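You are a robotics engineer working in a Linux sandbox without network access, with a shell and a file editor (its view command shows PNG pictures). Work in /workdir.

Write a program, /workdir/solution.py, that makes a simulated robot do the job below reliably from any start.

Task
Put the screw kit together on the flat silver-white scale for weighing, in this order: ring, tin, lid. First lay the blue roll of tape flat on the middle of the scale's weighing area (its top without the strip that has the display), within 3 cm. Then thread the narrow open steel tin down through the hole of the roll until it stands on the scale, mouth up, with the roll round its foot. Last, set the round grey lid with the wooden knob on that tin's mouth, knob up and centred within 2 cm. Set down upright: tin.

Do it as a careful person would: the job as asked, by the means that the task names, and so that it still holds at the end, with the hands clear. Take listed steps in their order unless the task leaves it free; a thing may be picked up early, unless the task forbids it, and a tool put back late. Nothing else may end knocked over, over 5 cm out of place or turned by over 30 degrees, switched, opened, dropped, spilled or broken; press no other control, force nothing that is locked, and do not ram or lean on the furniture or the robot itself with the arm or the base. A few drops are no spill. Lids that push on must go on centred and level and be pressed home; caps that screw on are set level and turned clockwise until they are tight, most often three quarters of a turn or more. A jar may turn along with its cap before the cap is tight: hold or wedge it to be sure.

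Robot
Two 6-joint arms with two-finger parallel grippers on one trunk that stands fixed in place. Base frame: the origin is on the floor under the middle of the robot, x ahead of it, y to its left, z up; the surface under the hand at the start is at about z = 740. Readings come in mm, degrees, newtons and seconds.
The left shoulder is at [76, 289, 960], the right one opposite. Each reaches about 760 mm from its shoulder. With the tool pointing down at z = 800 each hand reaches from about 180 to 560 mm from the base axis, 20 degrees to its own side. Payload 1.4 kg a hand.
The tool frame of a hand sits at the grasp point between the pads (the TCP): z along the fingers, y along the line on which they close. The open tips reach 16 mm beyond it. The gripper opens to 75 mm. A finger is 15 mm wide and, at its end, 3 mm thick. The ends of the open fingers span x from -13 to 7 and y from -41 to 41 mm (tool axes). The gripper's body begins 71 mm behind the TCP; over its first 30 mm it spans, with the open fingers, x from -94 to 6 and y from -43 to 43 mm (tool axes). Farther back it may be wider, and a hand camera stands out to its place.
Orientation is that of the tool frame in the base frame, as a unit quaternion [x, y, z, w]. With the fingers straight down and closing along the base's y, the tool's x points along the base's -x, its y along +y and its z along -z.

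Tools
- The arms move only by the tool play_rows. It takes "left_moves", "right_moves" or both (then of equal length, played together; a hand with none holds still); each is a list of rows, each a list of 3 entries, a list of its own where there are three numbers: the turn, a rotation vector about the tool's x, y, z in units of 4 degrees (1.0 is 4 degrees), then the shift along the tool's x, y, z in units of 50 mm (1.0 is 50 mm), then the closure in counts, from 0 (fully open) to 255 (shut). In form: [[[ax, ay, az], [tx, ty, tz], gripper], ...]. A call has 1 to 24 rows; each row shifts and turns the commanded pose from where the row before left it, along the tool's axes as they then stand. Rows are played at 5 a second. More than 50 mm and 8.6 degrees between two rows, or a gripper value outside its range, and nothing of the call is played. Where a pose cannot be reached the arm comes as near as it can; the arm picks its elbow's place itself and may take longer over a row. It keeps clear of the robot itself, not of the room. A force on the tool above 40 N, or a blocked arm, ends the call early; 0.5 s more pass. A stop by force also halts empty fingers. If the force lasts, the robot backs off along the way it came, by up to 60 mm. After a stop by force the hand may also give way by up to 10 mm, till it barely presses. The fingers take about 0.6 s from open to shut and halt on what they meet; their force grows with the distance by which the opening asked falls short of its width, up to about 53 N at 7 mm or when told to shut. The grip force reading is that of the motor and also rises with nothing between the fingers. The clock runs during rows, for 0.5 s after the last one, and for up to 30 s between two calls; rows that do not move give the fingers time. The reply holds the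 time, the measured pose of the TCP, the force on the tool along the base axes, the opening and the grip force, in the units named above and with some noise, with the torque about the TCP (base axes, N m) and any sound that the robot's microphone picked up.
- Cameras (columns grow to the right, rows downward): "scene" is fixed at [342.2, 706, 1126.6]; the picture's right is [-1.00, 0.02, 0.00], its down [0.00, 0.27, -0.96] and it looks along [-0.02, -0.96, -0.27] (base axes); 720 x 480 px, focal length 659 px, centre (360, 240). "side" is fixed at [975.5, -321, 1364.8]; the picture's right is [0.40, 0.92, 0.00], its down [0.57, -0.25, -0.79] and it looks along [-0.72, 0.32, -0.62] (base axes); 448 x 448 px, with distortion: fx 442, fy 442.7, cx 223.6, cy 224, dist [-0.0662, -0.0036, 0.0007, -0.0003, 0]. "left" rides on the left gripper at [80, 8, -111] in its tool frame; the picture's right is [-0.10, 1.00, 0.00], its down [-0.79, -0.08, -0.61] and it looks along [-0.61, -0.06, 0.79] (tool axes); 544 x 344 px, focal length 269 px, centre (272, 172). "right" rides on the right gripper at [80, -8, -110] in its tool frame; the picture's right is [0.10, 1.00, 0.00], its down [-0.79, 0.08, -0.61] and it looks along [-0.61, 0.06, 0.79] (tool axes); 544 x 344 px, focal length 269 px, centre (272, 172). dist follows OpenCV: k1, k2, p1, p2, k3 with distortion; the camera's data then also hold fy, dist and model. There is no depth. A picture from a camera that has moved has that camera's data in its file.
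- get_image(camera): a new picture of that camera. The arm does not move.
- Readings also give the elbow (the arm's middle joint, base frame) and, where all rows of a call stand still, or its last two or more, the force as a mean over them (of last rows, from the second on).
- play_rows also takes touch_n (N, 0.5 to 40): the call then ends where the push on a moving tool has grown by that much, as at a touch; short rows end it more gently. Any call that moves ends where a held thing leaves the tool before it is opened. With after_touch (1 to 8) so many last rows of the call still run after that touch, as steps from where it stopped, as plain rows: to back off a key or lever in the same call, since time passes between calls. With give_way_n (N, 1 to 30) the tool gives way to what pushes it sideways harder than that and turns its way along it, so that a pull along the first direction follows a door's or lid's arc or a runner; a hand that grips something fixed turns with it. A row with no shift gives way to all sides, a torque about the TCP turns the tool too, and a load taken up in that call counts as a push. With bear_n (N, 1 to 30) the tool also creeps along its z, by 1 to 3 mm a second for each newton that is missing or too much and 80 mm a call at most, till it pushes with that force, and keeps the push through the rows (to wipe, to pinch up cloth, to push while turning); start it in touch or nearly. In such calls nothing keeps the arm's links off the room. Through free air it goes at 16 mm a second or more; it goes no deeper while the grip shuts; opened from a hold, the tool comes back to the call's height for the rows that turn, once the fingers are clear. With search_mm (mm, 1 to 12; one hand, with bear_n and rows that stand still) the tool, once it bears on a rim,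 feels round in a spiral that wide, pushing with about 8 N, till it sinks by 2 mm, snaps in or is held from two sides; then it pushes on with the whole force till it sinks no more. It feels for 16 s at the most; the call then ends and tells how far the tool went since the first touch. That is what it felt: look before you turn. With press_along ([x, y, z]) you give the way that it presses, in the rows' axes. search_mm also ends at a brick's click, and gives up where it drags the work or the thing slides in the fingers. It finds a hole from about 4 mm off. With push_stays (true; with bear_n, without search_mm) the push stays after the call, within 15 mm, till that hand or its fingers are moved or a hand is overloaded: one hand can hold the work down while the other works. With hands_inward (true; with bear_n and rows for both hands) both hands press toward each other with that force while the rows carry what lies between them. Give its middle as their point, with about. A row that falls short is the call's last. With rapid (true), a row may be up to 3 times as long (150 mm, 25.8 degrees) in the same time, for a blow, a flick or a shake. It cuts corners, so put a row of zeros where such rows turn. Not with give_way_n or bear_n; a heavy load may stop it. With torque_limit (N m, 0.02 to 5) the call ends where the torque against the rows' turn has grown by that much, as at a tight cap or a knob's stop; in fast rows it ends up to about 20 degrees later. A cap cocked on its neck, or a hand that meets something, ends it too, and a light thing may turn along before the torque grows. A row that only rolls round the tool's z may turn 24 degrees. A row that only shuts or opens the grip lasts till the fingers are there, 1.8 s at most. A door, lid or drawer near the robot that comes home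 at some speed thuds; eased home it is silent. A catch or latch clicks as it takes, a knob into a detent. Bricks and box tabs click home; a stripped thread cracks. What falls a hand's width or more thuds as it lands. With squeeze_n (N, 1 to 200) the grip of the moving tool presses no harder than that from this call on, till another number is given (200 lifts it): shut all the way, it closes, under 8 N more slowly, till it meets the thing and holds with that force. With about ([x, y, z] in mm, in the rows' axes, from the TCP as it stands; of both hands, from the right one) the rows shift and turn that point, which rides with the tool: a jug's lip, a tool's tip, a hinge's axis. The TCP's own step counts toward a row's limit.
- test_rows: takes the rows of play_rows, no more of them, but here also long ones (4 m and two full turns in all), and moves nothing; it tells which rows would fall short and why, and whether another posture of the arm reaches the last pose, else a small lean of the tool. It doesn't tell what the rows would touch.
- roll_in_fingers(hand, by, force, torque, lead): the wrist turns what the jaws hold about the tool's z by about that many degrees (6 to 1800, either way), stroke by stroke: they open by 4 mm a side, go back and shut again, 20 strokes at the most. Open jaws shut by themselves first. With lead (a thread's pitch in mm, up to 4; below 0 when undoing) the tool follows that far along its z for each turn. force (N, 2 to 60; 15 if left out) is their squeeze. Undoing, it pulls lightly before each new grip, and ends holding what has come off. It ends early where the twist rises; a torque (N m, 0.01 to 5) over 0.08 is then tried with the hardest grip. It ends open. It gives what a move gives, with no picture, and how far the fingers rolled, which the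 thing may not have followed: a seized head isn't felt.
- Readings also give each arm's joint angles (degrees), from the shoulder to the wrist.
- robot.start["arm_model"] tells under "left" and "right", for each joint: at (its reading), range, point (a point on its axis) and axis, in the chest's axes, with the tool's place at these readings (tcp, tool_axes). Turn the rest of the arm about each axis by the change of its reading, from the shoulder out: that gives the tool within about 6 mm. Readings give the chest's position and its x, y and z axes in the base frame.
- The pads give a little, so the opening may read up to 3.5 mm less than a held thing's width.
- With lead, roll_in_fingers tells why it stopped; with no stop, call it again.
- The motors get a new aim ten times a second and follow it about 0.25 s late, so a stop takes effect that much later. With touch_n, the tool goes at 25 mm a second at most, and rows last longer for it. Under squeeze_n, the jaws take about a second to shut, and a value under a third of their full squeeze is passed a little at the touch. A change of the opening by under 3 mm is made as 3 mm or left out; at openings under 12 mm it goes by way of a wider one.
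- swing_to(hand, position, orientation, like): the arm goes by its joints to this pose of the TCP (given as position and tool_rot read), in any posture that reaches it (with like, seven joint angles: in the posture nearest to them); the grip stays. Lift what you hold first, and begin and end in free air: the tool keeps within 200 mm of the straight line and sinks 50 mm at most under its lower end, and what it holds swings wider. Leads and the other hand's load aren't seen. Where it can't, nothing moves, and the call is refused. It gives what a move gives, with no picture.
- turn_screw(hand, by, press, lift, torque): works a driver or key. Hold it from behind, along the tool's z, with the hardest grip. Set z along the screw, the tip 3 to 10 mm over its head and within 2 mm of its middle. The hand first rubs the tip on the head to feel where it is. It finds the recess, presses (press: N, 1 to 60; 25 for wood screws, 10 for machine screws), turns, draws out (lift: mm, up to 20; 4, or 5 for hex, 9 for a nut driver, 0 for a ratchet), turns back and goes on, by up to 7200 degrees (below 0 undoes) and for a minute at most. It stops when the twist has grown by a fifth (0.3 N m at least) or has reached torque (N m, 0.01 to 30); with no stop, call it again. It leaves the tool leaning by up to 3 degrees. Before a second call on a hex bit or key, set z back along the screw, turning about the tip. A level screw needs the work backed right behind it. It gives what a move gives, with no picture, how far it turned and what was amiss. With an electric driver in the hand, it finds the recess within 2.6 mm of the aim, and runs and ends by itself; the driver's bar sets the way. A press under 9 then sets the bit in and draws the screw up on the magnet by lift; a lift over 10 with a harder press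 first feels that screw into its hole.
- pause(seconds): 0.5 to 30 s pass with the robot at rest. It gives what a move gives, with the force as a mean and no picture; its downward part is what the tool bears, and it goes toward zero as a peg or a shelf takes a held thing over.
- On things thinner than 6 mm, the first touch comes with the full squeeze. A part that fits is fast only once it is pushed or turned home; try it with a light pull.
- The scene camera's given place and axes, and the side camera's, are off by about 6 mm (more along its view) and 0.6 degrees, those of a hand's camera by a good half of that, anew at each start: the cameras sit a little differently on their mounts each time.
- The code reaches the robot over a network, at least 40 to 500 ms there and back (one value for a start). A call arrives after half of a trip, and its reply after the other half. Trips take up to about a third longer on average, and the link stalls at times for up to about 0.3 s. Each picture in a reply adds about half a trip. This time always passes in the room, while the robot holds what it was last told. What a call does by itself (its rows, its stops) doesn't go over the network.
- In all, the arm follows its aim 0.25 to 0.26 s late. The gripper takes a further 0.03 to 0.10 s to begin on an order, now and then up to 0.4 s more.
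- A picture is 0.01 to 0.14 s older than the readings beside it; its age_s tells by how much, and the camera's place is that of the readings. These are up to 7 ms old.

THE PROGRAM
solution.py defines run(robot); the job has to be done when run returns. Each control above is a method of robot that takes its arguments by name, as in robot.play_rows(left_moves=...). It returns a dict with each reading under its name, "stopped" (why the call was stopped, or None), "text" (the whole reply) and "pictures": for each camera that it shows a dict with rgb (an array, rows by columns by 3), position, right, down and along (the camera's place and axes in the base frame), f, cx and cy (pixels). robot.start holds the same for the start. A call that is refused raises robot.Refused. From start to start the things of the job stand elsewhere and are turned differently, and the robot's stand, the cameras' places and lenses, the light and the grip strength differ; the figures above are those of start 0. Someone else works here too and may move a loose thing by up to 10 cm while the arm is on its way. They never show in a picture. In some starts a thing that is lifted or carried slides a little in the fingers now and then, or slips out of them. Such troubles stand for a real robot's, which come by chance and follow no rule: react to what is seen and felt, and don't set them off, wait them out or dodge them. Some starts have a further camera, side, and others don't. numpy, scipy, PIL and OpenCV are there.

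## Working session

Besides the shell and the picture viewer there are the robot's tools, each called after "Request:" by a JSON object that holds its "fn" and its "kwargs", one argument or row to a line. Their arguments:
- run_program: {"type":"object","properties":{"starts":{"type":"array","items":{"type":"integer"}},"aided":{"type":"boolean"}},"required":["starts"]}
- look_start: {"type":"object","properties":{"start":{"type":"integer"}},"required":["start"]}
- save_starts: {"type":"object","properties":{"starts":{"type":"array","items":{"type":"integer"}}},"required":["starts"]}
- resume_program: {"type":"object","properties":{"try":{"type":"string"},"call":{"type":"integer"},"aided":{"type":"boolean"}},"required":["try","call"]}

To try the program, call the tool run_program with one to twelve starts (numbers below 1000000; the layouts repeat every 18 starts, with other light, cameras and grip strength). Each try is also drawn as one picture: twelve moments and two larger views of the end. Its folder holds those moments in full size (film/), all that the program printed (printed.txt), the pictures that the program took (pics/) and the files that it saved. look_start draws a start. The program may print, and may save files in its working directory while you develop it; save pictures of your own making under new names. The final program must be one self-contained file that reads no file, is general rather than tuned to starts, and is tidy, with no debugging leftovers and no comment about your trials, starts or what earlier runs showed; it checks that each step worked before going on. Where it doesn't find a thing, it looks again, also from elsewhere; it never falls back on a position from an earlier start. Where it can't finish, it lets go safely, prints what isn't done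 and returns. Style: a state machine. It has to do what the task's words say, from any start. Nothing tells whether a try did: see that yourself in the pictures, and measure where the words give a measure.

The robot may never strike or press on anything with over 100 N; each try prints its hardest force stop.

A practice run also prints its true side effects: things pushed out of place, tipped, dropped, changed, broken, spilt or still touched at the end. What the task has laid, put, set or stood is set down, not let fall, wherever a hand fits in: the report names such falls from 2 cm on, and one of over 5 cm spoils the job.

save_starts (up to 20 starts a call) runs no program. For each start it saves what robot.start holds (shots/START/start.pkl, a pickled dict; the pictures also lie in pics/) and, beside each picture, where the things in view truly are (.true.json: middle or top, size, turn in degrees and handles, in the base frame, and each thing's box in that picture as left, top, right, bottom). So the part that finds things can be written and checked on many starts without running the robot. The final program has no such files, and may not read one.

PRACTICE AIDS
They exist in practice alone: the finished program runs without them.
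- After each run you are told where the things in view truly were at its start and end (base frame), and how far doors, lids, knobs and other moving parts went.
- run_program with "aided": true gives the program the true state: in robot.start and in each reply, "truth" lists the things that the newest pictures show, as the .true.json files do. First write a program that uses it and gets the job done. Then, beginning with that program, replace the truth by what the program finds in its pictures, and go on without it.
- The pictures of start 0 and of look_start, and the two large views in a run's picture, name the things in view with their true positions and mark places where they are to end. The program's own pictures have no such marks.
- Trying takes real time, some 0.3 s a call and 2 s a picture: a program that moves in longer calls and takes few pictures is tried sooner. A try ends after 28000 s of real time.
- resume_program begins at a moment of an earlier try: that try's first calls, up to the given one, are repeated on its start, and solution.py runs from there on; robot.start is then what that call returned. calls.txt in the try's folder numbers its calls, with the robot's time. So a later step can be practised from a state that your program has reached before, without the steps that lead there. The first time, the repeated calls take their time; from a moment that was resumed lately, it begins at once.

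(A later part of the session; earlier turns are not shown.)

```bash
cd /workdir && cat src/c_vision.py src/d_search.py
```

```text
# ---------------------------------------------------------------- pictures and fitting

def picture_pose(picture):
    axes = np.array([picture["right"], picture["down"], picture["along"]], float).T
    return Pose(picture["position"], Rotation.from_matrix(axes).as_matrix())


class View:
    """One picture with its lens, the estimate of its camera and the parts that the robot covers."""

    def __init__(self, name, picture, camera):
        self.name, self.camera = name, camera
        rgb = np.asarray(picture["rgb"], np.float32)[:, :, :3]
        self.rgb = cv2.GaussianBlur(rgb, (0, 0), 0.7)
        self.focal = np.array([picture["f"], picture.get("fy", picture["f"])], float)
        self.centre = np.array([picture["cx"], picture["cy"]], float) - 0.5
        self.dist = np.array(picture.get("dist", np.zeros(5)), float)
        self.robot_depth = np.full(rgb.shape[:2], 1e6, np.float32)

    def pixels(self, local):
        """Pixels of points in the camera's frame; far outside the picture if they are behind it."""
        xy = np.clip(local[..., :2] / np.maximum(local[..., 2:], 1.0), -2, 2)
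        xy = np.where(local[..., 2:] > 1.0, xy, 2.0)
        if self.dist.any():
            k1, k2, p1, p2, k3 = self.dist
            x, y = xy[..., 0], xy[..., 1]
            r2 = x * x + y * y
            s = np.minimum(r2, 1.2)
            gain = 1 + s * (k1 + s * (k2 + s * k3))
            xy = np.stack([x * gain + 2 * p1 * x * y + p2 * (r2 + 2 * x * x),
                           y * gain + p1 * (r2 + 2 * y * y) + 2 * p2 * x * y], -1)
        return xy * self.focal + self.centre

    def project(self, points):
        return self.pixels(self.camera.pose.into(points))

    def cover(self, local, margin):
        """Notes that the robot fills the hull of these points, given in the camera's frame."""
        local = local[local[:, 2] > 15]
        if len(local) >= 3:
            depth = float(local[:, 2].mean())
            hull = cv2.convexHull(np.round(self.pixels(local)).astype(np.int32))
            mask = cv2.fillConvexPoly(np.zeros(self.robot_depth.shape, np.uint8), hull, 1)
            cv2.polylines(mask, [hull], True, 1, int(3 + 2 * margin * self.focal[0] / depth))
            self.robot_depth[(mask > 0) & (self.robot_depth > depth)] = depth

    def shows(self, pixels, depth, margin=3):
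        height, width = self.robot_depth.shape
        u, v = np.round(pixels[..., 0]).astype(int), np.round(pixels[..., 1]).astype(int)
        inside = (u >= margin) & (v >= margin) & (u < width - margin) & (v < height - margin)
        return inside & (self.robot_depth[np.clip(v, 0, height - 1), np.clip(u, 0, width - 1)] > depth + 20)

    def colours(self, pixels):
        pixels = pixels.astype(np.float32)
        return cv2.remap(self.rgb, pixels[..., 0], pixels[..., 1], cv2.INTER_LINEAR,
                         borderMode=cv2.BORDER_REPLICATE)

    def with_camera(self, camera):
        other = View.__new__(View)
        other.__dict__.update(self.__dict__, camera=camera)
        return other


def ramp(value, low, high):
    return np.clip((value - low) / (high - low), 0, 1)


def likeness(kind, rgb):
    """How much a colour is of this kind, from 0 to 1."""
    r, g, b = rgb[..., 0], rgb[..., 1], rgb[..., 2]
    if kind == "blue":
        return ramp((b - 0.5 * (r + g)) / (b + 25), 0.14, 0.28)
    if kind == "wood":
        return ramp((r - b) / (r + 25), 0.10, 0.22)
    if kind == "dark":
        return 1 - ramp(rgb.mean(-1), 65, 115)
    return np.ones_like(r)


def edge_strength(kind, step):
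    """How strongly a change of colour, taken outward, looks like an edge of this kind."""
    if kind in ("any", "mark"):
        return np.linalg.norm(step, axis=-1) / np.sqrt(3)
    weights = {"blue": (0.75, 0.15, -0.6), "wood": (-0.8, 0.0, 0.8), "dark": (0.33, 0.33, 0.33)}
    return step @ np.array(weights[kind], np.float32)


class Match:
    """The edges found in a view within reach (pixels) of where a thing's outline is expected."""

    def __init__(self, view, thing, reach, others=()):
        self.view, self.thing = view, thing
        eye = view.camera.pose.p
        parts = [part for part in thing.shape.outline(thing.pose.into(eye)) if len(part[1])]
        kinds = np.concatenate([[part[0]] * len(part[1]) for part in parts])
        points, tangents, outward = (np.vstack([part[i] for part in parts]) for i in (1, 2, 3))
        self.total = len(points)
        world = thing.pose.out(points)
        at = view.project(world)
        along = view.project(thing.pose.out(points + 0.2 * tangents)) - at
        normals = unit(along)[:, ::-1] * [1, -1]
        normals *= np.sign(((view.project(thing.pose.out(points + 0.2 * outward)) - at) * normals).sum(1))[:, None]
        depth = view.camera.pose.into(world)[:, 2]
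        keep = view.shows(at, depth)
        for other in (thing, *others):
            keep &= ~hidden_by(other, eye, world)
        key = np.isin(kinds, thing.shape.key_kinds)
        self.key, self.key_seen = key[keep], key[keep].sum() / max(key.sum(), 1)
        self.kinds, self.points, self.normals, at = kinds[keep], points[keep], normals[keep], at[keep]
        self.share = np.minimum(1.0, np.linalg.norm(along[keep], axis=1) / 0.2 * 4.5 / 3.0)
        self.found, self.weight = at, np.zeros(len(at))
        self.grain = float(np.clip(0.75 * view.focal[0] / np.linalg.norm(thing.pose.p - eye), 1, 1.8))
        if len(at):
            (self.search_whole if reach > 8 else self.search_each)(at, depth[keep], reach)

    def strength(self, step, inner):
        strength = np.zeros(step.shape[:2])
        for kind in set(self.kinds):
            rows = self.kinds == kind
            strength[rows] = np.maximum(edge_strength(kind, step[rows]), 0) * likeness(kind, inner[rows])
        return strength

    def search_whole(self, at, depth, reach):
        """Shifts and scales the outline as a whole to where most of it lies on edges."""
        steps = np.linspace(-reach, reach, int(reach) + 1)
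        shifts = np.stack(np.meshgrid(steps, steps), -1).reshape(-1, 2)
        weights = 1 / len(at) + self.key / max(self.key.sum(), 6)
        across, best = 2 * self.grain * self.normals[:, None], 0.0
        stretch = min(0.1, 0.6 * reach / self.view.focal[0])
        for scale in (1 - stretch, 1, 1 + stretch) if stretch * np.ptp(at, axis=0).max() > 4 else (1,):
            moved = (at.mean(0) + scale * (at - at.mean(0)))[:, None] + shifts
            inner, outer = self.view.colours(moved - across), self.view.colours(moved + across)
            found = np.sqrt(ramp(self.strength(outer - inner, inner), 2, 25)) * self.view.shows(moved, depth[:, None], 1)
            score = weights @ found * np.exp(-0.15 * (shifts ** 2).sum(1) / reach ** 2)
            if score.max() > best:
                best, self.found, self.weight = score.max(), moved[:, score.argmax()], np.ones(len(at))

    def search_each(self, at, depth, reach):
        """Finds for each point of the outline the best edge across it."""
        offsets = np.arange(-reach - 3.0, reach + 3.01, 0.5)
        normals = self.grain * self.normals
        line = at[:, None] + offsets[:, None] * normals[:, None]
        side = normals[:, None, ::-1] * [1, -1]
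        profile = sum(self.view.colours(line + k * side) for k in (-2, -1, 0, 1, 2)) / 5
        offsets = offsets[5:-5]
        strength = self.strength(profile[:, 7:-3] - profile[:, 3:-7], profile[:, :-10])
        strength *= self.view.shows(line[:, 5:-5], depth[:, None], 1)
        before, here, after = strength[:, :-2], strength[:, 1:-1], strength[:, 2:]
        merit = (here >= before) * (here > after) * np.sqrt(here) * np.exp(-0.7 * (offsets[1:-1] / reach) ** 2)
        rows, best = np.arange(len(at)), merit.argmax(1)
        before, here, after = before[rows, best], here[rows, best], after[rows, best]
        fine = 0.25 * np.clip((before - after) / np.minimum(before - 2 * here + after, -1e-6), -2, 2)
        self.found = at + (offsets[1:-1][best] + fine)[:, None] * normals
        self.weight = ramp(here * self.grain, 3, 13) * (merit[rows, best] > 0)

    def errors(self):
        gaps = self.view.project(self.thing.pose.out(self.points)) - self.found
        return (gaps * self.normals).sum(1) / self.grain

    def gradients(self):
        """How the errors change with the pose of the thing and with that of the camera."""
        camera, world = self.view.camera.pose, self.thing.pose.out(self.points)
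        local = camera.into(world)
        depth = np.maximum(local[:, 2:], 1.0)
        n = self.normals * self.view.focal / self.grain
        g = np.c_[n / depth, -(n * local[:, :2]).sum(1, keepdims=True) / depth ** 2] @ camera.R.T
        return np.c_[g, np.cross(world - self.thing.pose.p, g)], -np.c_[g, np.cross(world - camera.p, g)]

    def seen(self):
        """The part of the outline that nothing is known to hide."""
        return len(self.points) / self.total

    def quality(self):
        """The part of the unhidden outline that lies on edges, for the worse of all kinds and the telling ones."""
        good = self.weight * np.exp(-0.5 * self.errors() ** 2)
        if len(good) < 12:
            return 0.0
        return float(min(good.mean(), good[self.key].mean() if self.key.sum() >= 6 else 1.0))


def solve(matches, tolerance, rounds=3):
    """Moves things and cameras so that the matched edges and the priors agree."""
    unknown = list({id(e): e for m in matches for e in (m.thing, m.view.camera)}.values())
    place = {id(e): np.arange(6 * i, 6 * i + 6) for i, e in enumerate(unknown)}
    for _ in range(rounds):
        H, g = np.zeros((6 * len(unknown),) * 2), np.zeros(6 * len(unknown))
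        for e in unknown:
            i, info = place[id(e)], np.linalg.inv(e.prior_cov)
            H[np.ix_(i, i)] += info
            g[i] += info @ e.pose.minus(e.prior)
        for m in matches:
            if len(m.points):
                errors, J = m.errors(), np.hstack(m.gradients())
                w = m.weight * m.share / (1 + (errors / tolerance) ** 2) ** 2 / max(tolerance, 1.2) ** 2
                i = np.r_[place[id(m.thing)], place[id(m.view.camera)]]
                H[np.ix_(i, i)] += (J.T * w) @ J
                g[i] += J.T @ (w * errors)
        cov = np.linalg.inv(H)
        step = -cov @ g
        for e in unknown:
            i = place[id(e)]
            e.pose, e.cov = e.pose.moved(step[i[:3]], step[i[3:]]), cov[np.ix_(i, i)]


def fit(pairs, reaches, others=()):
    """Fits (view, thing) pairs together, with ever shorter reach."""
    matches = []
    for reach in reaches:
        matches = [Match(view, thing, reach, [o for o in others if o.shape is not thing.shape])
                   for view, thing in pairs]
        solve(matches, 0.6 + 0.3 * reach)
    return matches


# ---------------------------------------------------------------- finding things

CELL = 2.5
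GRID_X, GRID_Y = np.meshgrid(np.arange(170, 920, CELL), np.arange(-560, 620, CELL), indexing="ij")
ANYWHERE = spread([60, 60, 0.3], [0.1, 0.1, 0.1])
ANY_WAY_ROUND = spread([60, 60, 0.3], [0.1, 0.1, 10])
ASKEW = spread(20, [15, 15, 0.1])


def from_above(view, z):
    """The picture laid onto a level plane, the pixels it comes from and where it can be trusted."""
    local = view.camera.pose.into(np.dstack([GRID_X, GRID_Y, np.full_like(GRID_X, z)]))
    pixels = view.pixels(local)
    return view.colours(pixels), pixels, view.shows(pixels, local[..., 2]).astype(np.float32)


def ring_mean(values, valid, inner, outer):
    n = int(outer / CELL) + 1
    r = np.hypot(*np.mgrid[-n:n + 1, -n:n + 1]) * CELL
    kernel = ((r >= inner) & (r <= outer)).astype(np.float32)
    kernel /= kernel.sum()
    known = cv2.filter2D(valid, -1, kernel)
    return cv2.filter2D((values * valid).astype(np.float32), -1, kernel) / np.maximum(known, 0.55)


def peaks(score, count, least):
    score, found = score.copy(), []
    while len(found) < count and score.max() > least:
        i = np.unravel_index(score.argmax(), score.shape)
        found.append(i)
        score[np.hypot(GRID_X - GRID_X[i], GRID_Y - GRID_Y[i]) < 30] = 0
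    return found


def colour_score(view, shape, foot_z):
    """For each place of the grid, how much the colours at the height of the thing's top look like it."""
    rgb, _, valid = from_above(view, foot_z + (LID.knob_z if shape is LID else shape.height))
    if shape is ROLL:
        blue = likeness("blue", rgb)
        return (ring_mean(blue, valid, 44, 53) - 1.5 * ring_mean(blue, valid, 0, 34)
                + 0.3 * ring_mean(likeness("wood", rgb), valid, 25, 40))
    if shape is TIN:
        dark = likeness("dark", rgb) * (1 - likeness("blue", rgb))
        return ring_mean(dark, valid, 0, 29) - ring_mean(dark, valid, 36, 46)
    wood = likeness("wood", rgb)
    return ring_mean(wood, valid, 0, 9) - 2 * ring_mean(wood, valid, 16, 34)


def scale_candidates(view):
    """Places and turns at which edges form the scale's rectangle; each both ways round."""
    rgb, pixels, valid = from_above(view, TABLE_Z + SCALE.height)
    sharp = np.hypot(cv2.Sobel(view.rgb, -1, 1, 0), cv2.Sobel(view.rgb, -1, 0, 1)).mean(2) / 8
    pixels = pixels.astype(np.float32)
    edge = ramp(cv2.remap(sharp, pixels[..., 0], pixels[..., 1], cv2.INTER_LINEAR), 1.5, 5) * valid
    edge *= 1 - cv2.dilate(np.maximum(likeness("wood", rgb), likeness("blue", rgb)), np.ones((3, 3))) * 0.7
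    gx, gy = cv2.Sobel(rgb, -1, 0, 1), cv2.Sobel(rgb, -1, 1, 0)
    direction = 0.5 * np.arctan2(2 * (gx * gy).sum(2), (gx * gx - gy * gy).sum(2))
    best, best_angle = np.zeros_like(edge), np.zeros_like(edge)
    for angle in range(0, 180, 4):
        score = 0
        for out, half, reach in ((angle, *SCALE.half), (angle + 90, *SCALE.half[::-1])):
            facing = cv2.dilate((edge * (np.abs(np.cos(direction - np.radians(out))) > 0.96)).astype(np.float32),
                                np.ones((2, 2)))
            steps = np.outer(np.arange(20 - reach, reach - 20, 2.0), heading(out + 90)[:2])
            n = int(np.linalg.norm(SCALE.half) / CELL) + 1
            for sign in (-1, 1):
                cells = np.round((steps + sign * half * heading(out)[:2]) / CELL).astype(int) + n
                kernel = np.zeros((2 * n + 1, 2 * n + 1), np.float32)
                np.add.at(kernel, tuple(cells.T), 1 / len(cells))
                score = score + np.sqrt(np.maximum(cv2.filter2D(facing, -1, kernel), 0)) / 4
        best_angle[score > best] = angle
        best = np.maximum(best, score)
    return [Pose([GRID_X[i], GRID_Y[i], TABLE_Z], yaw(best_angle[i] + flip))
            for i in peaks(best, 3, 0.5) for flip in (0, 180)]


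def trial(view, thing, reaches, others):
    """Fits a copy of the thing in this view alone, and leaves the view's camera as it is."""
    camera = Estimate(view.camera.pose, view.camera.cov)
    return fit([(view.with_camera(camera), thing.copy())], reaches, others)[0]


def merit(match):
    """How far a match speaks for the thing being there; 0 if it does not."""
    if match.seen() < 0.22:
        return 0.0
    return max(0.0, match.quality() - 0.5) * min(1.0, match.seen() / 0.6)


def search(view, shape, foot_z, others):
    """All good matches of a shape that stands upright at this height, anywhere in the view."""
    if shape is SCALE:
        guesses = [Estimate(pose, ANY_WAY_ROUND, shape) for pose in scale_candidates(view)]
    else:
        guesses = [Estimate(Pose([GRID_X[i], GRID_Y[i], foot_z]), ANYWHERE, shape)
                   for i in peaks(colour_score(view, shape, foot_z), 3, 0.25)]
    matches = [trial(view, guess, (8, 5, 3, 2), others) for guess in guesses]
    return [m for m in matches if merit(m) > 0 and m.key_seen > 0.55]


def likely_places(views, shape):
    """Upright poses, at any height, at which the colours in several views look like the thing."""
    places = []
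    for z in TABLE_Z + np.arange(0, 120, 12):
        score = sum(np.clip(colour_score(view, shape, z), 0, 0.7) for view in views)
        places += [(score[i], Pose([GRID_X[i], GRID_Y[i], z])) for i in peaks(score, 2, 0.5)]
    chosen = []
    for _, pose in sorted(places, key=lambda place: -place[0]):
        if len(chosen) < 3 and all(np.linalg.norm(pose.p - other.p) > 20 for other in chosen):
            chosen.append(pose)
    return chosen


def search_askew(views, shape, places, others):
    """The best matches, in all views together, of a thing that may lean any way near one of these poses."""
    best = []
    leans = [np.eye(3)] + [turn(heading(way) * np.radians(16)) for way in range(0, 360, 60)]
    for place in places:
        top = place.out(UP * shape.height)
        for lean in leans:
            thing = Estimate(Pose(top - lean @ (top - place.p), lean @ place.R), ASKEW, shape)
            pairs = [(view.with_camera(Estimate(view.camera.pose, view.camera.cov)), thing) for view in views]
            matches = [m for m in fit(pairs, (14, 8, 6, 4, 3, 2), others) if merit(m) > 0]
            if len(matches) > 1 and total_merit(matches) > total_merit(best):
                best = matches
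    return best


def total_merit(matches):
    return sum(map(merit, matches))


def agree(a, b):
    """Whether two estimates can be of one and the same pose."""
    gap = a.pose.minus(b.pose)
    cov = a.cov[:3, :3] + b.cov[:3, :3] + np.eye(3) * 9
    turned = a.shape is SCALE and abs(gap[5]) > np.radians(15)
    return gap[:3] @ np.linalg.solve(cov, gap[:3]) < 16 and not turned


def best_agreeing(found):
    """Of lists of matches, one list per view, the set that agrees and has the most merit."""
    sets = []
    for seed in (m for matches in found for m in matches):
        near = ([m for m in matches if agree(m.thing, seed.thing)] for matches in found)
        sets.append([max(matches, key=merit) for matches in near if matches])
    return max(sets, key=total_merit, default=[])


def adopt(matches, views, thing):
    """Ties matches that were fitted singly to the shared estimates, without their outliers."""
    for m in matches:
        m.weight = m.weight * (np.abs(m.errors()) < 1.5)
        if thing.shape is not SCALE:
            change = thing.pose.R.T @ m.thing.pose.R
            m.points = m.points @ yaw(azimuth(change[:, 0])).T
        m.view, m.thing = next(v for v in views if v.name == m.view.name), thing
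    return matches
```

```bash
cd /workdir && cat src/e_arm.py src/f_world.py
```

```text
# ---------------------------------------------------------------- arms

JOINTS = [0, 1, 3, 4, 5, 6]
SAG = np.radians([0, 1.2, -1.2, 1.2, 0, 0])
OFFSETS = np.radians([0.9, 1.0, 1.2, 1.8, 2.0, 2.8])
PLAY = np.array([0.45, 0.15, 0.2, 0.3, 0.45, 0.45])
OPEN = 75.0


def tool_turn(direction, pitch):
    """Fingers that close level and lean by pitch from straight down toward a direction (degrees)."""
    return yaw(direction) @ turn([0, np.radians(180 - pitch), 0])


class Halted(Exception):
    """A move was stopped or refused."""


class Arm:
    """One arm: its kinematics, its moves, and how far its hand truly lies from where it is read."""

    def __init__(self, robot, side):
        self.robot, self.side = robot, side
        self.sign = 1 if side == "left" else -1
        model = robot.start["arm_model"][side]
        chest = Pose(robot.start["chest position"], np.array(robot.start["chest axes"]).T)
        self.home = np.radians(model["at"])[JOINTS]
        self.limits = np.radians(model["range"])[JOINTS]
        self.points = chest.out(np.array(model["point"])[JOINTS])
        self.axes = unit(np.array(model["axis"])[JOINTS] @ chest.R.T)
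        self.tool = chest * Pose(model["tcp"], Rotation.from_matrix(np.array(model["tool_axes"]).T).as_matrix())
        self.span = np.linalg.norm(np.diff(self.points[1:4], axis=0), axis=1).sum()
        self.note(robot.start)
        self.command = self.reading
        self.in_step, self.slack = True, np.zeros(6)
        self.opening = self.width
        self.given_mount = self.reading.inverse() * picture_pose(robot.start["pictures"][side])
        self.mount, self.mount_quality = self.given_mount, 0.6
        self.bias, self.bias_q = np.r_[SAG, np.zeros(6)], self.q
        self.bias_cov = block_diag(np.diag(OFFSETS ** 2), spread(1.5, 0.3))

    def note(self, reply):
        self.reading = Pose(reply[self.side + "_position"],
                            Rotation.from_quat(reply[self.side + "_tool_rot"]).as_matrix())
        self.q = self.inverse(self.reading, np.radians(reply[self.side + "_joint angles"])[JOINTS])[0]
        self.width = reply[self.side + "_width"]

    def note_camera(self, picture):
        self.reading = picture_pose(picture) * self.given_mount.inverse()
        self.q = self.inverse(self.reading, self.q)[0]

    @property
    def pose(self):
        """Where the hand truly is; the bias holds six joint offsets and a small rest at the hand."""
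        return self.forward(self.q + self.bias[:6])[0].moved(self.bias[6:9], self.bias[9:])

    def angles_for(self, pose, q):
        """The readings of the joints with which the hand truly has this pose, and the miss in mm."""
        q, miss = self.inverse(pose.moved(-self.bias[6:9], -self.bias[9:]), q + self.bias[:6])
        return q - self.bias[:6], miss

    def doubt(self):
        """The covariance of the bias by now, and how the bias moves the hand."""
        moved = np.degrees(np.abs(self.q - self.bias_q))
        joints = np.minimum(0.02 + 0.3 * moved, PLAY) + min(0.012 * moved.max(), 0.6) + 0.05 * min(moved.max(), 2)
        rest = spread(min(0.05 + 0.1 * moved.max(), 1.5), min(0.01 + 0.02 * moved.max(), 0.3))
        tool, points, axes = self.forward(self.q + self.bias[:6])
        effect = np.hstack([np.hstack([np.cross(axes, tool.p - points), axes]).T, np.eye(6)])
        return self.bias_cov + block_diag(np.diag(np.radians(joints) ** 2), rest), effect

    def pose_cov(self):
        cov, effect = self.doubt()
        return effect @ cov @ effect.T

    def seen_at(self, pose, pose_cov):
        cov, effect = self.doubt()
        before = effect @ cov @ effect.T
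        gain = np.linalg.solve(before, effect @ cov).T
        for _ in range(2):
            self.bias = self.bias + gain @ pose.minus(self.pose)
        self.bias_cov, self.bias_q = cov - gain @ (before - pose_cov) @ gain.T, self.q

    def forward(self, q):
        """The tool's pose, and a point and the axis of each joint."""
        frame, points, axes = Pose(), [], []
        for point, axis, angle in zip(self.points, self.axes, q - self.home):
            points.append(frame.out(point))
            axes.append(frame.R @ axis)
            R = turn(axis * angle)
            frame = frame * Pose(point - R @ point, R)
        return frame * self.tool, np.array(points), np.array(axes)

    def inverse(self, pose, q):
        """The joint angles that come nearest to a pose, and by how many mm they miss it."""
        for _ in range(40):
            tool, points, axes = self.forward(q)
            miss = pose.minus(tool) * [1, 1, 1, 200, 200, 200]
            if np.linalg.norm(miss) < 0.02:
                break
            J = np.hstack([np.cross(axes, tool.p - points), 200 * axes])
            step = np.linalg.solve(J @ J.T + (4 + 5 * np.linalg.norm(miss)) * np.eye(6), J @ miss)
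            q = np.clip(q + step * min(1, 0.4 / np.abs(step).max()), *self.limits.T)
        return q, float(np.linalg.norm(miss))

    def room(self, pose, q):
        """Joint angles for a true pose, the reach that is left (mm) and the least turn left in a joint (degrees)."""
        q, miss = self.angles_for(pose, q)
        points = self.forward(q)[1]
        reach = self.span - np.linalg.norm(points[3] - points[1]) - miss
        return q, reach, np.degrees(min((q - self.limits[:, 0]).min(), (self.limits[:, 1] - q).min())) - miss

    def row(self, start, end):
        closure = 255 * (1 - self.opening / OPEN)
        return [(np.degrees(turn_of(start.R.T @ end.R)) / 4).tolist(), (start.into(end.p) / 50).tolist(),
                float(np.clip(closure, 0, 255))]

    def play(self, commands, **options):
        """Commands these poses, one a row."""
        poses = [self.command]
        for pose in commands:
            step, last = pose.minus(poses[-1]), poses[-1]
            count = int(max(np.linalg.norm(step[:3]) / 48, np.degrees(np.linalg.norm(step[3:])) / 8)) + 1
            poses += [last.toward(pose, (i + 1) / count) for i in range(count)]
        for first in range(0, len(poses) - 1, 24):
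            part = poses[first:first + 25]
            rows = [self.row(a, b) for a, b in zip(part, part[1:])]
            try:
                reply = self.robot.play_rows(**{self.side + "_moves": rows}, **options)
            except self.robot.Refused as refusal:
                raise Halted(f"the {self.side} arm was refused a move: {refusal}") from refusal
            self.note(reply)
            self.command = part[-1]
            if reply["stopped"]:
                self.command, self.in_step, self.slack = self.reading, False, np.zeros(6)
                raise Halted(f"the {self.side} arm {reply['stopped']}")

    def dead_band(self, q):
        """How far friction lets each joint trail its command; at the shoulder this grows with the reach."""
        points = self.forward(q)[1]
        return np.radians([0.18, max(0.3, 0.0019 * flat(points[3] - points[1])), 0.4, 0.3, 0.2, 0.28])

    def follow(self, waypoints, speed):
        """Goes through true poses at up to this speed (mm/s); each joint is led by its dead band."""
        poses = [self.pose, *waypoints]
        steps = np.array([b.minus(a) for a, b in zip(poses, poses[1:])])
        lengths = np.maximum(np.linalg.norm(steps[:, :3], axis=1), 240 * np.linalg.norm(steps[:, 3:], axis=1)) + 1e-6
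        ends = np.cumsum(lengths)
        count = int(ends[-1] / (0.2 * speed) * 1.3) + 1
        ease = np.minimum(1, np.minimum(np.arange(count) + 1, np.arange(count, 0, -1)) / (0.25 * count + 1))
        q, travel, commands = self.q, np.zeros(6), []
        sag = np.clip(self.inverse(self.command, q)[0] - q - self.slack, -0.03, 0.03)
        for at in np.cumsum(ease) / ease.sum() * ends[-1]:
            i = min(np.searchsorted(ends, at), len(ends) - 1)
            before, q = q, self.angles_for(poses[i].toward(poses[i + 1], 1 - (ends[i] - at) / lengths[i]), q)[0]
            way = np.sign(q - before)
            travel = np.where(way == np.sign(travel), travel, 0) + q - before
            self.slack = np.where(np.abs(travel) > np.radians(0.06), way * self.dead_band(q), self.slack)
            commands.append(self.forward(q + sag + self.slack)[0])
        start = self.q
        self.play(commands)
        event("follow", self.side, start, q, sag + self.slack, self.q)
        trace("        move", np.round(poses[-1].p - poses[0].p).astype(int), "err", self.pose.p - poses[-1].p, "sag", np.degrees(sag))

    def settle(self, pose, within, speed=40, tries=3):
        """Goes to a true pose and corrects until the readings are within so many mm of it."""
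        for _ in range(tries):
            if np.linalg.norm(pose.minus(self.pose) * [1, 1, 1, 60, 60, 60]) < within:
                return
            self.follow([pose], speed)

    def grip(self, opening, **options):
        self.opening = opening
        self.play([self.command] * 4, **options)

    def get_in_step(self):
        """After a stop the commanded pose is only roughly known; in free air this sets it anew."""
        if not self.in_step:
            angles = np.insert(np.degrees(self.q), 2, 0.0).tolist()
            target = self.reading
            try:
                self.note(self.robot.swing_to(hand=self.side, position=target.p.tolist(), like=angles,
                                              orientation=Rotation.from_matrix(target.R).as_quat().tolist()))
            except self.robot.Refused:
                return
            self.command, self.in_step = target, True

    def hand_hulls(self):
        """Convex pieces of the hand with its wrist and camera, in the tool's frame."""
        box = np.array([(x, y, z) for x in (-1, 1) for y in (-1, 1) for z in (-1, 1)], float)
        return [*Fingers(self.width).hulls(), box * [32, 32, 50] + [-43, 0, -150],
                box * [50, 5, 5] + [35, 8 * self.sign, -123], box * [16, 13, 16] + [89, 8 * self.sign, -123]]

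    def link_balls(self, q):
        """Balls (centre, radius) that fill the upper arm, the forearm and the wrist."""
        points = self.forward(q)[1]
        wrist = points[5] - unit(points[5] - points[3]) * 30
        chain = [points[1], points[2], points[3], wrist, points[4]]
        return np.array([[*(a + (b - a) * t), 36] for a, b in zip(chain, chain[1:])
                         for t in np.linspace(0, 1, int(np.linalg.norm(b - a) / 40) + 2)])


# ---------------------------------------------------------------- what is where

STANDING = spread([4, 4, 0.3], [0.1, 0.1, 1.5])
LOOSE = spread(5, [4, 4, 0.1])
LEVELS = (TABLE_Z, TABLE_Z + SCALE.height)
SHAPES = (ROLL, TIN, LID, SCALE)


def reaches_for(view, thing):
    """Search distances (pixels) that begin wide enough for what is unknown of the camera and the thing."""
    lever = thing.pose.p - view.camera.pose.p
    doubt = np.sqrt(np.diag(carried_over(view.camera.cov, lever) + thing.cov)[:3].mean())
    return np.clip(3 * doubt * view.focal[0] / np.linalg.norm(lever), 10, 50), 6, 4, 3, 2


class World:
    """Keeps the poses of the things, the fixed cameras and the hands up to date from pictures."""

    def __init__(self, robot, arms):
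        self.robot, self.arms = robot, arms
        self.fixed = {name: Estimate(picture_pose(picture), spread(7, 0.7))
                      for name, picture in robot.start["pictures"].items() if name not in arms}
        self.things = {}
        self.seen = {shape: [] for shape in SHAPES}
        self.holder = self.held = self.grip = None

    def pose(self, shape):
        return self.holder.pose * self.grip if shape is self.held else self.things[shape].pose

    def others(self, shape):
        return [thing for other, thing in self.things.items() if other is not shape]

    def put(self, shape, pose):
        """Notes where a thing rests; flat on the table or on the scale if it is as good as that."""
        level = min(LEVELS, key=lambda z: abs(z - pose.p[2]))
        if pose.tilt() < 2.5 and abs(pose.p[2] - level) < 2.5:
            R = yaw(azimuth(pose.R[:, 0])) if shape is SCALE else None
            self.things[shape] = Estimate(Pose([*pose.p[:2], level], R), STANDING, shape)
        else:
            self.things[shape] = Estimate(pose if shape is SCALE else pose.leaning(), LOOSE, shape)

    def pick(self, arm, shape, pose):
        event("pick", arm.side, shape.name, arm.pose.inverse() * pose)
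        self.holder, self.held, self.grip = arm, shape, arm.pose.inverse() * pose
        del self.things[shape]

    def let_go(self, pose=None):
        """The held thing now rests at this pose, or it is not known where."""
        event("drop", pose)
        if pose:
            self.put(self.held, pose)
        self.holder = self.held = self.grip = None

    # ------------------------------------------------------------ looking

    def take_pictures(self):
        return {name: self.robot.get_image(camera=name)["pictures"][name] for name in (*self.fixed, *self.arms)}

    @staticmethod
    def calibrate_mount(arm, picture):
        """Finds from the fingers in its picture where a hand's camera truly sits."""
        view = View(arm.side, picture, Estimate(arm.given_mount, spread(4, 0.4)))
        fingers = Estimate(Pose(), spread(0.01, 0.001), Fingers(arm.width))
        quality = fit([(view, fingers)], (24, 8, 6, 4, 3, 2))[0].quality()
        trace("mount", arm.side, view.camera.pose.minus(arm.given_mount)[:3], round(quality, 2))
        if quality > arm.mount_quality:
            arm.mount, arm.mount_quality = view.camera.pose, quality

    def view(self, name, picture):
        own = self.arms.get(name)
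        if own:
            pose = own.pose * own.mount
            camera = Estimate(pose, carried_over(own.pose_cov(), pose.p - own.pose.p))
        else:
            camera = Estimate(self.fixed[name].pose, self.fixed[name].cov + spread(0.1, 0.01))
        view = View(name, picture, camera)
        for arm in self.arms.values():
            if arm is own:
                for hull in Fingers(arm.width).hulls():
                    view.cover(arm.mount.into(hull), 0.7)
                continue
            for hull in arm.hand_hulls():
                view.cover(camera.pose.into(arm.pose.out(hull)), 3)
            for ball in arm.link_balls(arm.q):
                view.cover(camera.pose.into(ball[:3]) + circle("any", ball[3], 0, 10)[1], 3)
        return view

    def expected(self):
        things = {shape: thing.copy() for shape, thing in self.things.items()}
        if self.held:
            pose = self.pose(self.held).leaning()
            cov = LOOSE + carried_over(self.holder.pose_cov(), pose.p - self.holder.pose.p)
            things[self.held] = Estimate(pose, cov, self.held)
        return things

    @staticmethod
    def is_borne(thing, things):
        if thing.shape is SCALE or SCALE not in things:
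            return True
        inset = (SCALE.half - np.abs(things[SCALE].pose.into(thing.pose.p)[:2])).min()
        return inset > -10 if thing.pose.p[2] > np.mean(LEVELS) else inset < 0

    def sight(self, shape, views, things):
        """The matches of one thing: near where it is expected, else upright anywhere, else askew."""
        guess = things.get(shape)
        others = [thing for other, thing in things.items() if other is not shape]
        found, in_view = [[] for _ in views], len(views)
        if guess:
            tried = [trial(view, guess, reaches_for(view, guess), others) for view in views]
            found = [[m] if merit(m) > 0 else [] for m in tried]
            in_view = sum(m.seen() > 0.45 for m in tried)
            trace("   ", shape.name, *(f"{m.view.name}:{m.quality():.2f}/{m.seen():.2f}" for m in tried))
        near = best = best_agreeing(found)

        def is_sure(matches):
            return not in_view or total_merit(matches) >= 0.15 and 2 * len(matches) >= in_view

        if not is_sure(best) and shape is not self.held:
            for foot_z in LEVELS[:1 if shape is SCALE or SCALE not in things else 2]:
                for view, matches in zip(views, found):
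                    matches += [m for m in search(view, shape, foot_z, others) if self.is_borne(m.thing, things)]
            best = best_agreeing(found)
            trace("    searched", shape.name, *(f"{m.view.name}:{merit(m):.2f}" for m in best))
        if not is_sure(best) and shape is not SCALE:
            places = ([guess.pose] if guess else []) + ([] if shape is self.held else likely_places(views, shape))
            best = max(best, search_askew(views, shape, places, others), key=total_merit)
            trace("    askew", shape.name, *(f"{m.view.name}:{merit(m):.2f}" for m in best))
        if total_merit(best) >= 0.25:
            return best
        return near if total_merit(near) >= 0.1 else []

    def look(self, pictures=None):
        """Takes a picture with each camera and fits all things, cameras and hands to them together."""
        pictures = pictures or self.take_pictures()
        for side, arm in self.arms.items():
            arm.note_camera(pictures[side])
            if arm.mount_quality < 0.93 and arm.width > OPEN - 2:
                self.calibrate_mount(arm, pictures[side])
        views = [self.view(name, picture) for name, picture in pictures.items()]
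        things, matches = self.expected(), []
        for shape in SHAPES:
            found = self.sight(shape, views, things)
            if found:
                things[shape] = min(found, key=lambda m: np.trace(m.thing.cov[:3, :3])).thing.copy()
                matches += adopt(found, views, things[shape])
                solve(matches, 30)
                solve(matches, 2)
        pairs = [(m.view, m.thing) for m in matches]
        if pairs:
            pairs += self.glimpses(pairs, things)
            matches = fit(pairs, (4, 3, 2), list(things.values()))
        self.keep(pairs, things)
        trace_look(self, views, matches)

    @staticmethod
    def glimpses(pairs, things):
        """Further pairs of a view and a thing of which a small part shows right where it should."""
        more = []
        for view in dict.fromkeys(view for view, _ in pairs):
            for thing in things.values():
                if (view, thing) not in pairs:
                    others = [other for other in things.values() if other is not thing]
                    if trial(view, Estimate(thing.pose, thing.cov, thing.shape), (4, 3, 2), others).quality() > 0.65:
                        more.append((view, thing))
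        return more

    def keep(self, pairs, things):
        for view in dict.fromkeys(view for view, _ in pairs):
            if view.name in self.arms:
                arm = self.arms[view.name]
                pose = view.camera.pose * arm.mount.inverse()
                arm.seen_at(pose, carried_over(view.camera.cov, pose.p - view.camera.pose.p))
            else:
                self.fixed[view.name] = view.camera
        for shape in SHAPES:
            self.seen[shape] = [view.name for view, thing in pairs if thing.shape is shape]
            if self.seen[shape] and shape is self.held:
                self.grip = self.holder.pose.inverse() * things[shape].pose
            elif self.seen[shape]:
                self.put(shape, things[shape].pose)
```

```bash
cd /workdir && cat src/g_plan.py src/z_dev.py
```

```text
# ---------------------------------------------------------------- planning

BEAM = (Pose([0, 0, 827]), np.array([172.0, 435.0, 32.0]))
BARRED = 10.0


def box_gap(points, pose, half):
    d = np.abs(pose.into(points)) - half
    return np.linalg.norm(np.maximum(d, 0), axis=1) + np.minimum(d.max(1), 0)


def thing_gap(points, thing):
    if thing.shape is SCALE:
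        return box_gap(points, thing.pose, np.r_[SCALE.half, SCALE.height + 2])
    local, gaps = thing.pose.into(points), []
    for _, outer, low, high in thing.shape.tubes:
        d = np.c_[np.hypot(local[:, 0], local[:, 1]) - outer, np.maximum(local[:, 2] - high, low - local[:, 2])]
        gaps.append(np.linalg.norm(np.maximum(d, 0), axis=1) + np.minimum(d.max(1), 0))
    return np.min(gaps, axis=0)


def finger_balls(opening):
    sections = [(12, -4, 3), (0, -14, 4), (-15, -24, 7), (-30, -36, 13), (-45, -48, 19), (-62, -70, 23)]
    return np.array([(x, s * (opening + thick) / 2, z, max(3, thick / 2))
                     for z, back, thick in sections for x in (4, back) for s in (-1, 1)], float)


def body_balls(arm):
    body = [(x, y, -84, 16) for x in (-8, -45, -80) for y in (-45, -15, 15, 45)]
    stalk = [(x, 8 * arm.sign, -123, 6) for x in (15, 35, 55)]
    wrist = [(-43, 0, z, 34) for z in (-130, -165)]
    return np.array(body + stalk + wrist + [(89, 8 * arm.sign, -123, 14)], float)


def placed(pose, balls):
    return np.c_[pose.out(balls[:, :3]), balls[:, 3]]


def held_balls(shape, grip):
    points = np.vstack([circle("any", shape.radius, h, 16)[1] for h in (0, shape.tubes[0][3])] + [[[0, 0, 0]]])
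    return np.c_[grip.out(points), np.zeros(len(points))]


def gap(balls, things, floor=TABLE_Z):
    """The least distance from these balls to the things, the robot's beam and a floor."""
    gaps = [thing_gap(balls[:, :3], thing) for thing in things] + [box_gap(balls[:, :3], *BEAM), balls[:, 2] - floor]
    return float((np.min(gaps, axis=0) - balls[:, 3]).min())


def arm_balls(arm, pose, q):
    return np.vstack([placed(pose, np.vstack([finger_balls(OPEN), body_balls(arm)])), arm.link_balls(q)])


def gap_between(a, b):
    return float((np.linalg.norm(a[:, None, :3] - b[None, :, :3], axis=2) - a[:, 3:] - b[:, 3]).min())


class Grasp:
    """How an arm takes an upright thing: leaning by pitch, from a direction, a roll at its left or right wall."""

    def __init__(self, arm, shape, pitch, wall=0, direction=0.0):
        self.arm, self.shape, self.pitch, self.wall, self.direction = arm, shape, pitch, wall, direction
        tip = 7 * np.sin(np.radians(pitch)) + 16 * np.cos(np.radians(pitch))
        self.offset, self.opening, self.back, self.above, self.width = {
            ROLL: ((0, wall * (ROLL.radius + ROLL.hole) / 2, 5 + tip), 52, 25, 45, (13, 28)),
            TIN: ((0, 0, 56), OPEN, 60, 15, (62, 72.5)),
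            LID: ((-5, 0, 30 + tip), 52, 35, 25, (14, 24)),
        }[shape]

    def hand(self, thing, direction=None):
        """The hand's pose that holds a thing at this pose."""
        direction = self.direction if direction is None else direction
        return thing * Pose(yaw(direction) @ self.offset, tool_turn(direction, self.pitch))

    def ready(self, thing, direction=None):
        """The pose before the last approach, from which the hand's camera sees the thing."""
        direction = self.direction if direction is None else direction
        return self.hand(thing, direction).moved(UP * self.above - heading(direction) * self.back)

    def close_by(self, thing):
        """The pose in which the fingers are just clear of the thing."""
        return self.hand(thing).moved(-27 * heading(self.direction) if self.shape is TIN else 22 * thing.R[:, 2])

    def holds(self):
        return self.width[0] < self.arm.width < self.width[1]


def shortfall(value, enough, least):
    """0 where a margin is ample, 1 at the least that will do, and steeply more below that."""
    return max(0.0, (enough - value) / (enough - least)) ** 2 + (BARRED if value < least else 0)


class Planner:
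    def __init__(self, world):
        self.world = world

    def idle_balls(self, arm):
        other = next(a for a in self.world.arms.values() if a is not arm)
        return arm_balls(other, other.pose, other.q)

    def pose_cost(self, grasp, poses, idle):
        arm, things, cost, q = grasp.arm, self.world.others(grasp.shape), 0.0, grasp.arm.home
        for pose in poses:
            q, reach, joints = arm.room(pose, q)
            cost = max(cost, shortfall(reach, 40, 3) + shortfall(joints, 20, 4)
                       + shortfall(gap(placed(pose, body_balls(arm)), things), 25, 6)
                       + shortfall(gap(placed(pose, finger_balls(grasp.opening)), things, TABLE_Z - 10), 10, 2)
                       + shortfall(gap(arm.link_balls(q)[6:], things), 40, 10)
                       + shortfall(gap_between(arm_balls(arm, pose, q), idle), 70, 25))
        return cost

    def best_direction(self, grasp, foot, poses_for, widest):
        """The cost and the direction of the best way to come at a place."""
        radial, idle = azimuth(foot - grasp.arm.points[0]), self.idle_balls(grasp.arm)
        best = (np.inf, radial)
        for aside in sorted(range(-widest, widest + 1, 10), key=abs):
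            cost = 0.3 * (aside / 45) ** 2
            if cost < best[0]:
                best = min(best, (cost + self.pose_cost(grasp, poses_for(radial + aside), idle), radial + aside))
        return best

    def set_down_direction(self, grasp, goal, hover):
        ends = Pose(goal), Pose(goal + UP * hover)
        return self.best_direction(grasp, goal, lambda d: [grasp.hand(end, d) for end in ends], 30)

    def choose(self, shape, goal, hover, failed):
        """The grasp with which one arm best takes the thing and sets it down with its foot at the goal."""
        thing, best, best_cost = self.world.pose(shape), None, BARRED
        for arm in self.world.arms.values():
            for pitch in sorted(range(28, 68, 3), key=lambda p: abs(p - 43)):
                for wall in ((-1, 1) if shape is ROLL else (0,)):
                    grasp = Grasp(arm, shape, pitch, wall)
                    cost = 0.1 * ((pitch - 43) / 15) ** 2 + sum(
                        0.6 * (g.arm is arm and g.shape is shape and g.wall == wall) / (1 + abs(g.pitch - pitch) / 6)
                        for g in failed)
                    if cost < best_cost:
                        cost += self.set_down_direction(grasp, goal, hover)[0]
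                    if cost < best_cost:
                        more, grasp.direction = self.best_direction(
                            grasp, thing.p, lambda d: [grasp.hand(thing, d), grasp.ready(thing, d)], 70)
                        if cost + more < best_cost:
                            best, best_cost = grasp, cost + more
        trace("plan", shape.name, goal, best and (best.arm.side, best.pitch, best.wall, round(best.direction), round(best_cost, 2)))
        return best

    def free_spot(self, shape, near):
        """A place on the table, at or beyond this one as seen from the robot, with room for the thing."""
        balls = held_balls(shape, Pose())
        spots = [np.r_[near[:2] + (x, y), TABLE_Z] for x in (0, 25, 50) for y in range(-125, 126, 25)]
        return max(spots, key=lambda spot: min(gap(placed(Pose(spot), balls), self.world.others(shape), 0), 50)
                   - 0.1 * flat(spot - near))

    def route(self, arm, goal, margin):
        """Waypoints to a pose: straight in plan, and lifted as far as it takes to clear what is on the way."""
        world, start = self.world, arm.pose
        balls, things = np.vstack([finger_balls(arm.opening), body_balls(arm)]), list(world.things.values())
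        if world.holder is arm:
            balls = np.vstack([balls, held_balls(world.held, world.grip)])
        step = goal.minus(start)
        count = int(max(flat(step), 200 * np.linalg.norm(step[3:])) / 20) + 2
        line = [start.toward(goal, t) for t in np.linspace(0, 1, count)]
        heights = np.array([pose.p[2] + next((lift for lift in range(0, 200, 4) if gap(
            placed(pose.moved(UP * lift), balls), things, TABLE_Z + 8) >= margin), 0) for pose in line])
        apart = np.abs(np.subtract.outer(np.arange(count), np.arange(count)))
        heights = (heights - 15 * np.maximum(apart - 1, 0)).max(1)
        return [Pose([*pose.p[:2], z], pose.R) for pose, z in zip(line, heights)] + [goal]


# ---------------------------------------------------------------- development only
import pickle, time as _time
np.set_printoptions(precision=1, suppress=True, linewidth=220)
_LOG = []
_TRUTH = {}
_NAMES = {'masking tape': ROLL, 'screw tin': TIN, 'lid': LID, 'bench scale': SCALE}
NO_SIDE = False
_HOOK = []
_COUNT = [0]


_TEXT = []


def trace(*a):
    _TEXT.append(' '.join(map(str, a)))


def event(*a):
    _LOG.append(tuple(('Pose', x.p, x.R) if isinstance(x, Pose) else x for x in a))


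def trace_look(world, views, matches):
    _COUNT[0] += 1
    event('look', _COUNT[0], [v.name for v in views], {s: (a.q, a.bias, a.bias_cov) for s, a in world.arms.items()})
    out = f"look#{_COUNT[0]} t={_TRUTH.get('clock', 0):.0f}"
    for sh in SHAPES:
        if sh not in world.things and sh is not world.held:
            continue
        mid = world.pose(sh).out([0, 0, sh.height / 2])
        out += f" | {sh.name[:4]}{'*' if world.held is sh else ''} {np.round(mid).astype(int)} {world.pose(sh).tilt():.0f} " + ''.join(n[0] if n != 'side' else 'd' for n in world.seen.get(sh, ''))
        if sh in _TRUTH:
            out += f" d{np.round(mid - _TRUTH[sh]['centre']).astype(int)} T{_TRUTH[sh]['tilt']}"
    trace(out)
    trace("     hands", *(f"{s} {a.pose.p} b{np.degrees(a.bias[:6])} {a.bias[6:9]} q{np.round(np.degrees(a.q)).astype(int)} w{a.width}" for s, a in world.arms.items()))
    for h in _HOOK:
        h(world, views, matches)


class _Recorder:
    def __init__(self, robot):
        self._robot, self.Refused = robot, robot.Refused
        self.start = dict(robot.start)
        self._note('start', {}, robot.start)
        if NO_SIDE:
            self.start['pictures'] = {k: v for k, v in self.start['pictures'].items() if k != 'side'}

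    def _note(self, name, kw, r):
        slim = dict(r)
        slim['pictures'] = {c: {k: v for k, v in p.items() if k != 'rgb'} for c, p in r.get('pictures', {}).items()}
        _LOG.append(('call', name, kw, slim))
        if 'clock' in r:
            _TRUTH['clock'] = r['clock']
        if name in ('start', 'get_image'):
            for t in r.get('truth', []):
                if t['name'] in _NAMES:
                    _TRUTH[_NAMES[t['name']]] = t
        if r.get('stopped'):
            trace('STOPPED', r['stopped'])
        if name != 'start' and 'text' in r:
            extra = [l for l in r['text'].split('\n') if not l.startswith(('clock', 'left_', 'right_', 'chest', 'taken', 'left joints allow', 'right joints allow', 'truth'))]
            if extra:
                trace('TEXT', extra)

    def __getattr__(self, name):
        def call(**kw):
            r = getattr(self._robot, name)(**kw)
            self._note(name, kw, r)
            return r
        return call


_run = run


def run(robot):
    try:
        _run(_Recorder(robot))
    finally:
        if getattr(robot, 'replay', False) is not True:
            pickle.dump(_LOG, open('log.pkl', 'wb'))
            open('trace.txt', 'w').write('\n'.join(_TEXT) + '\n')
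```

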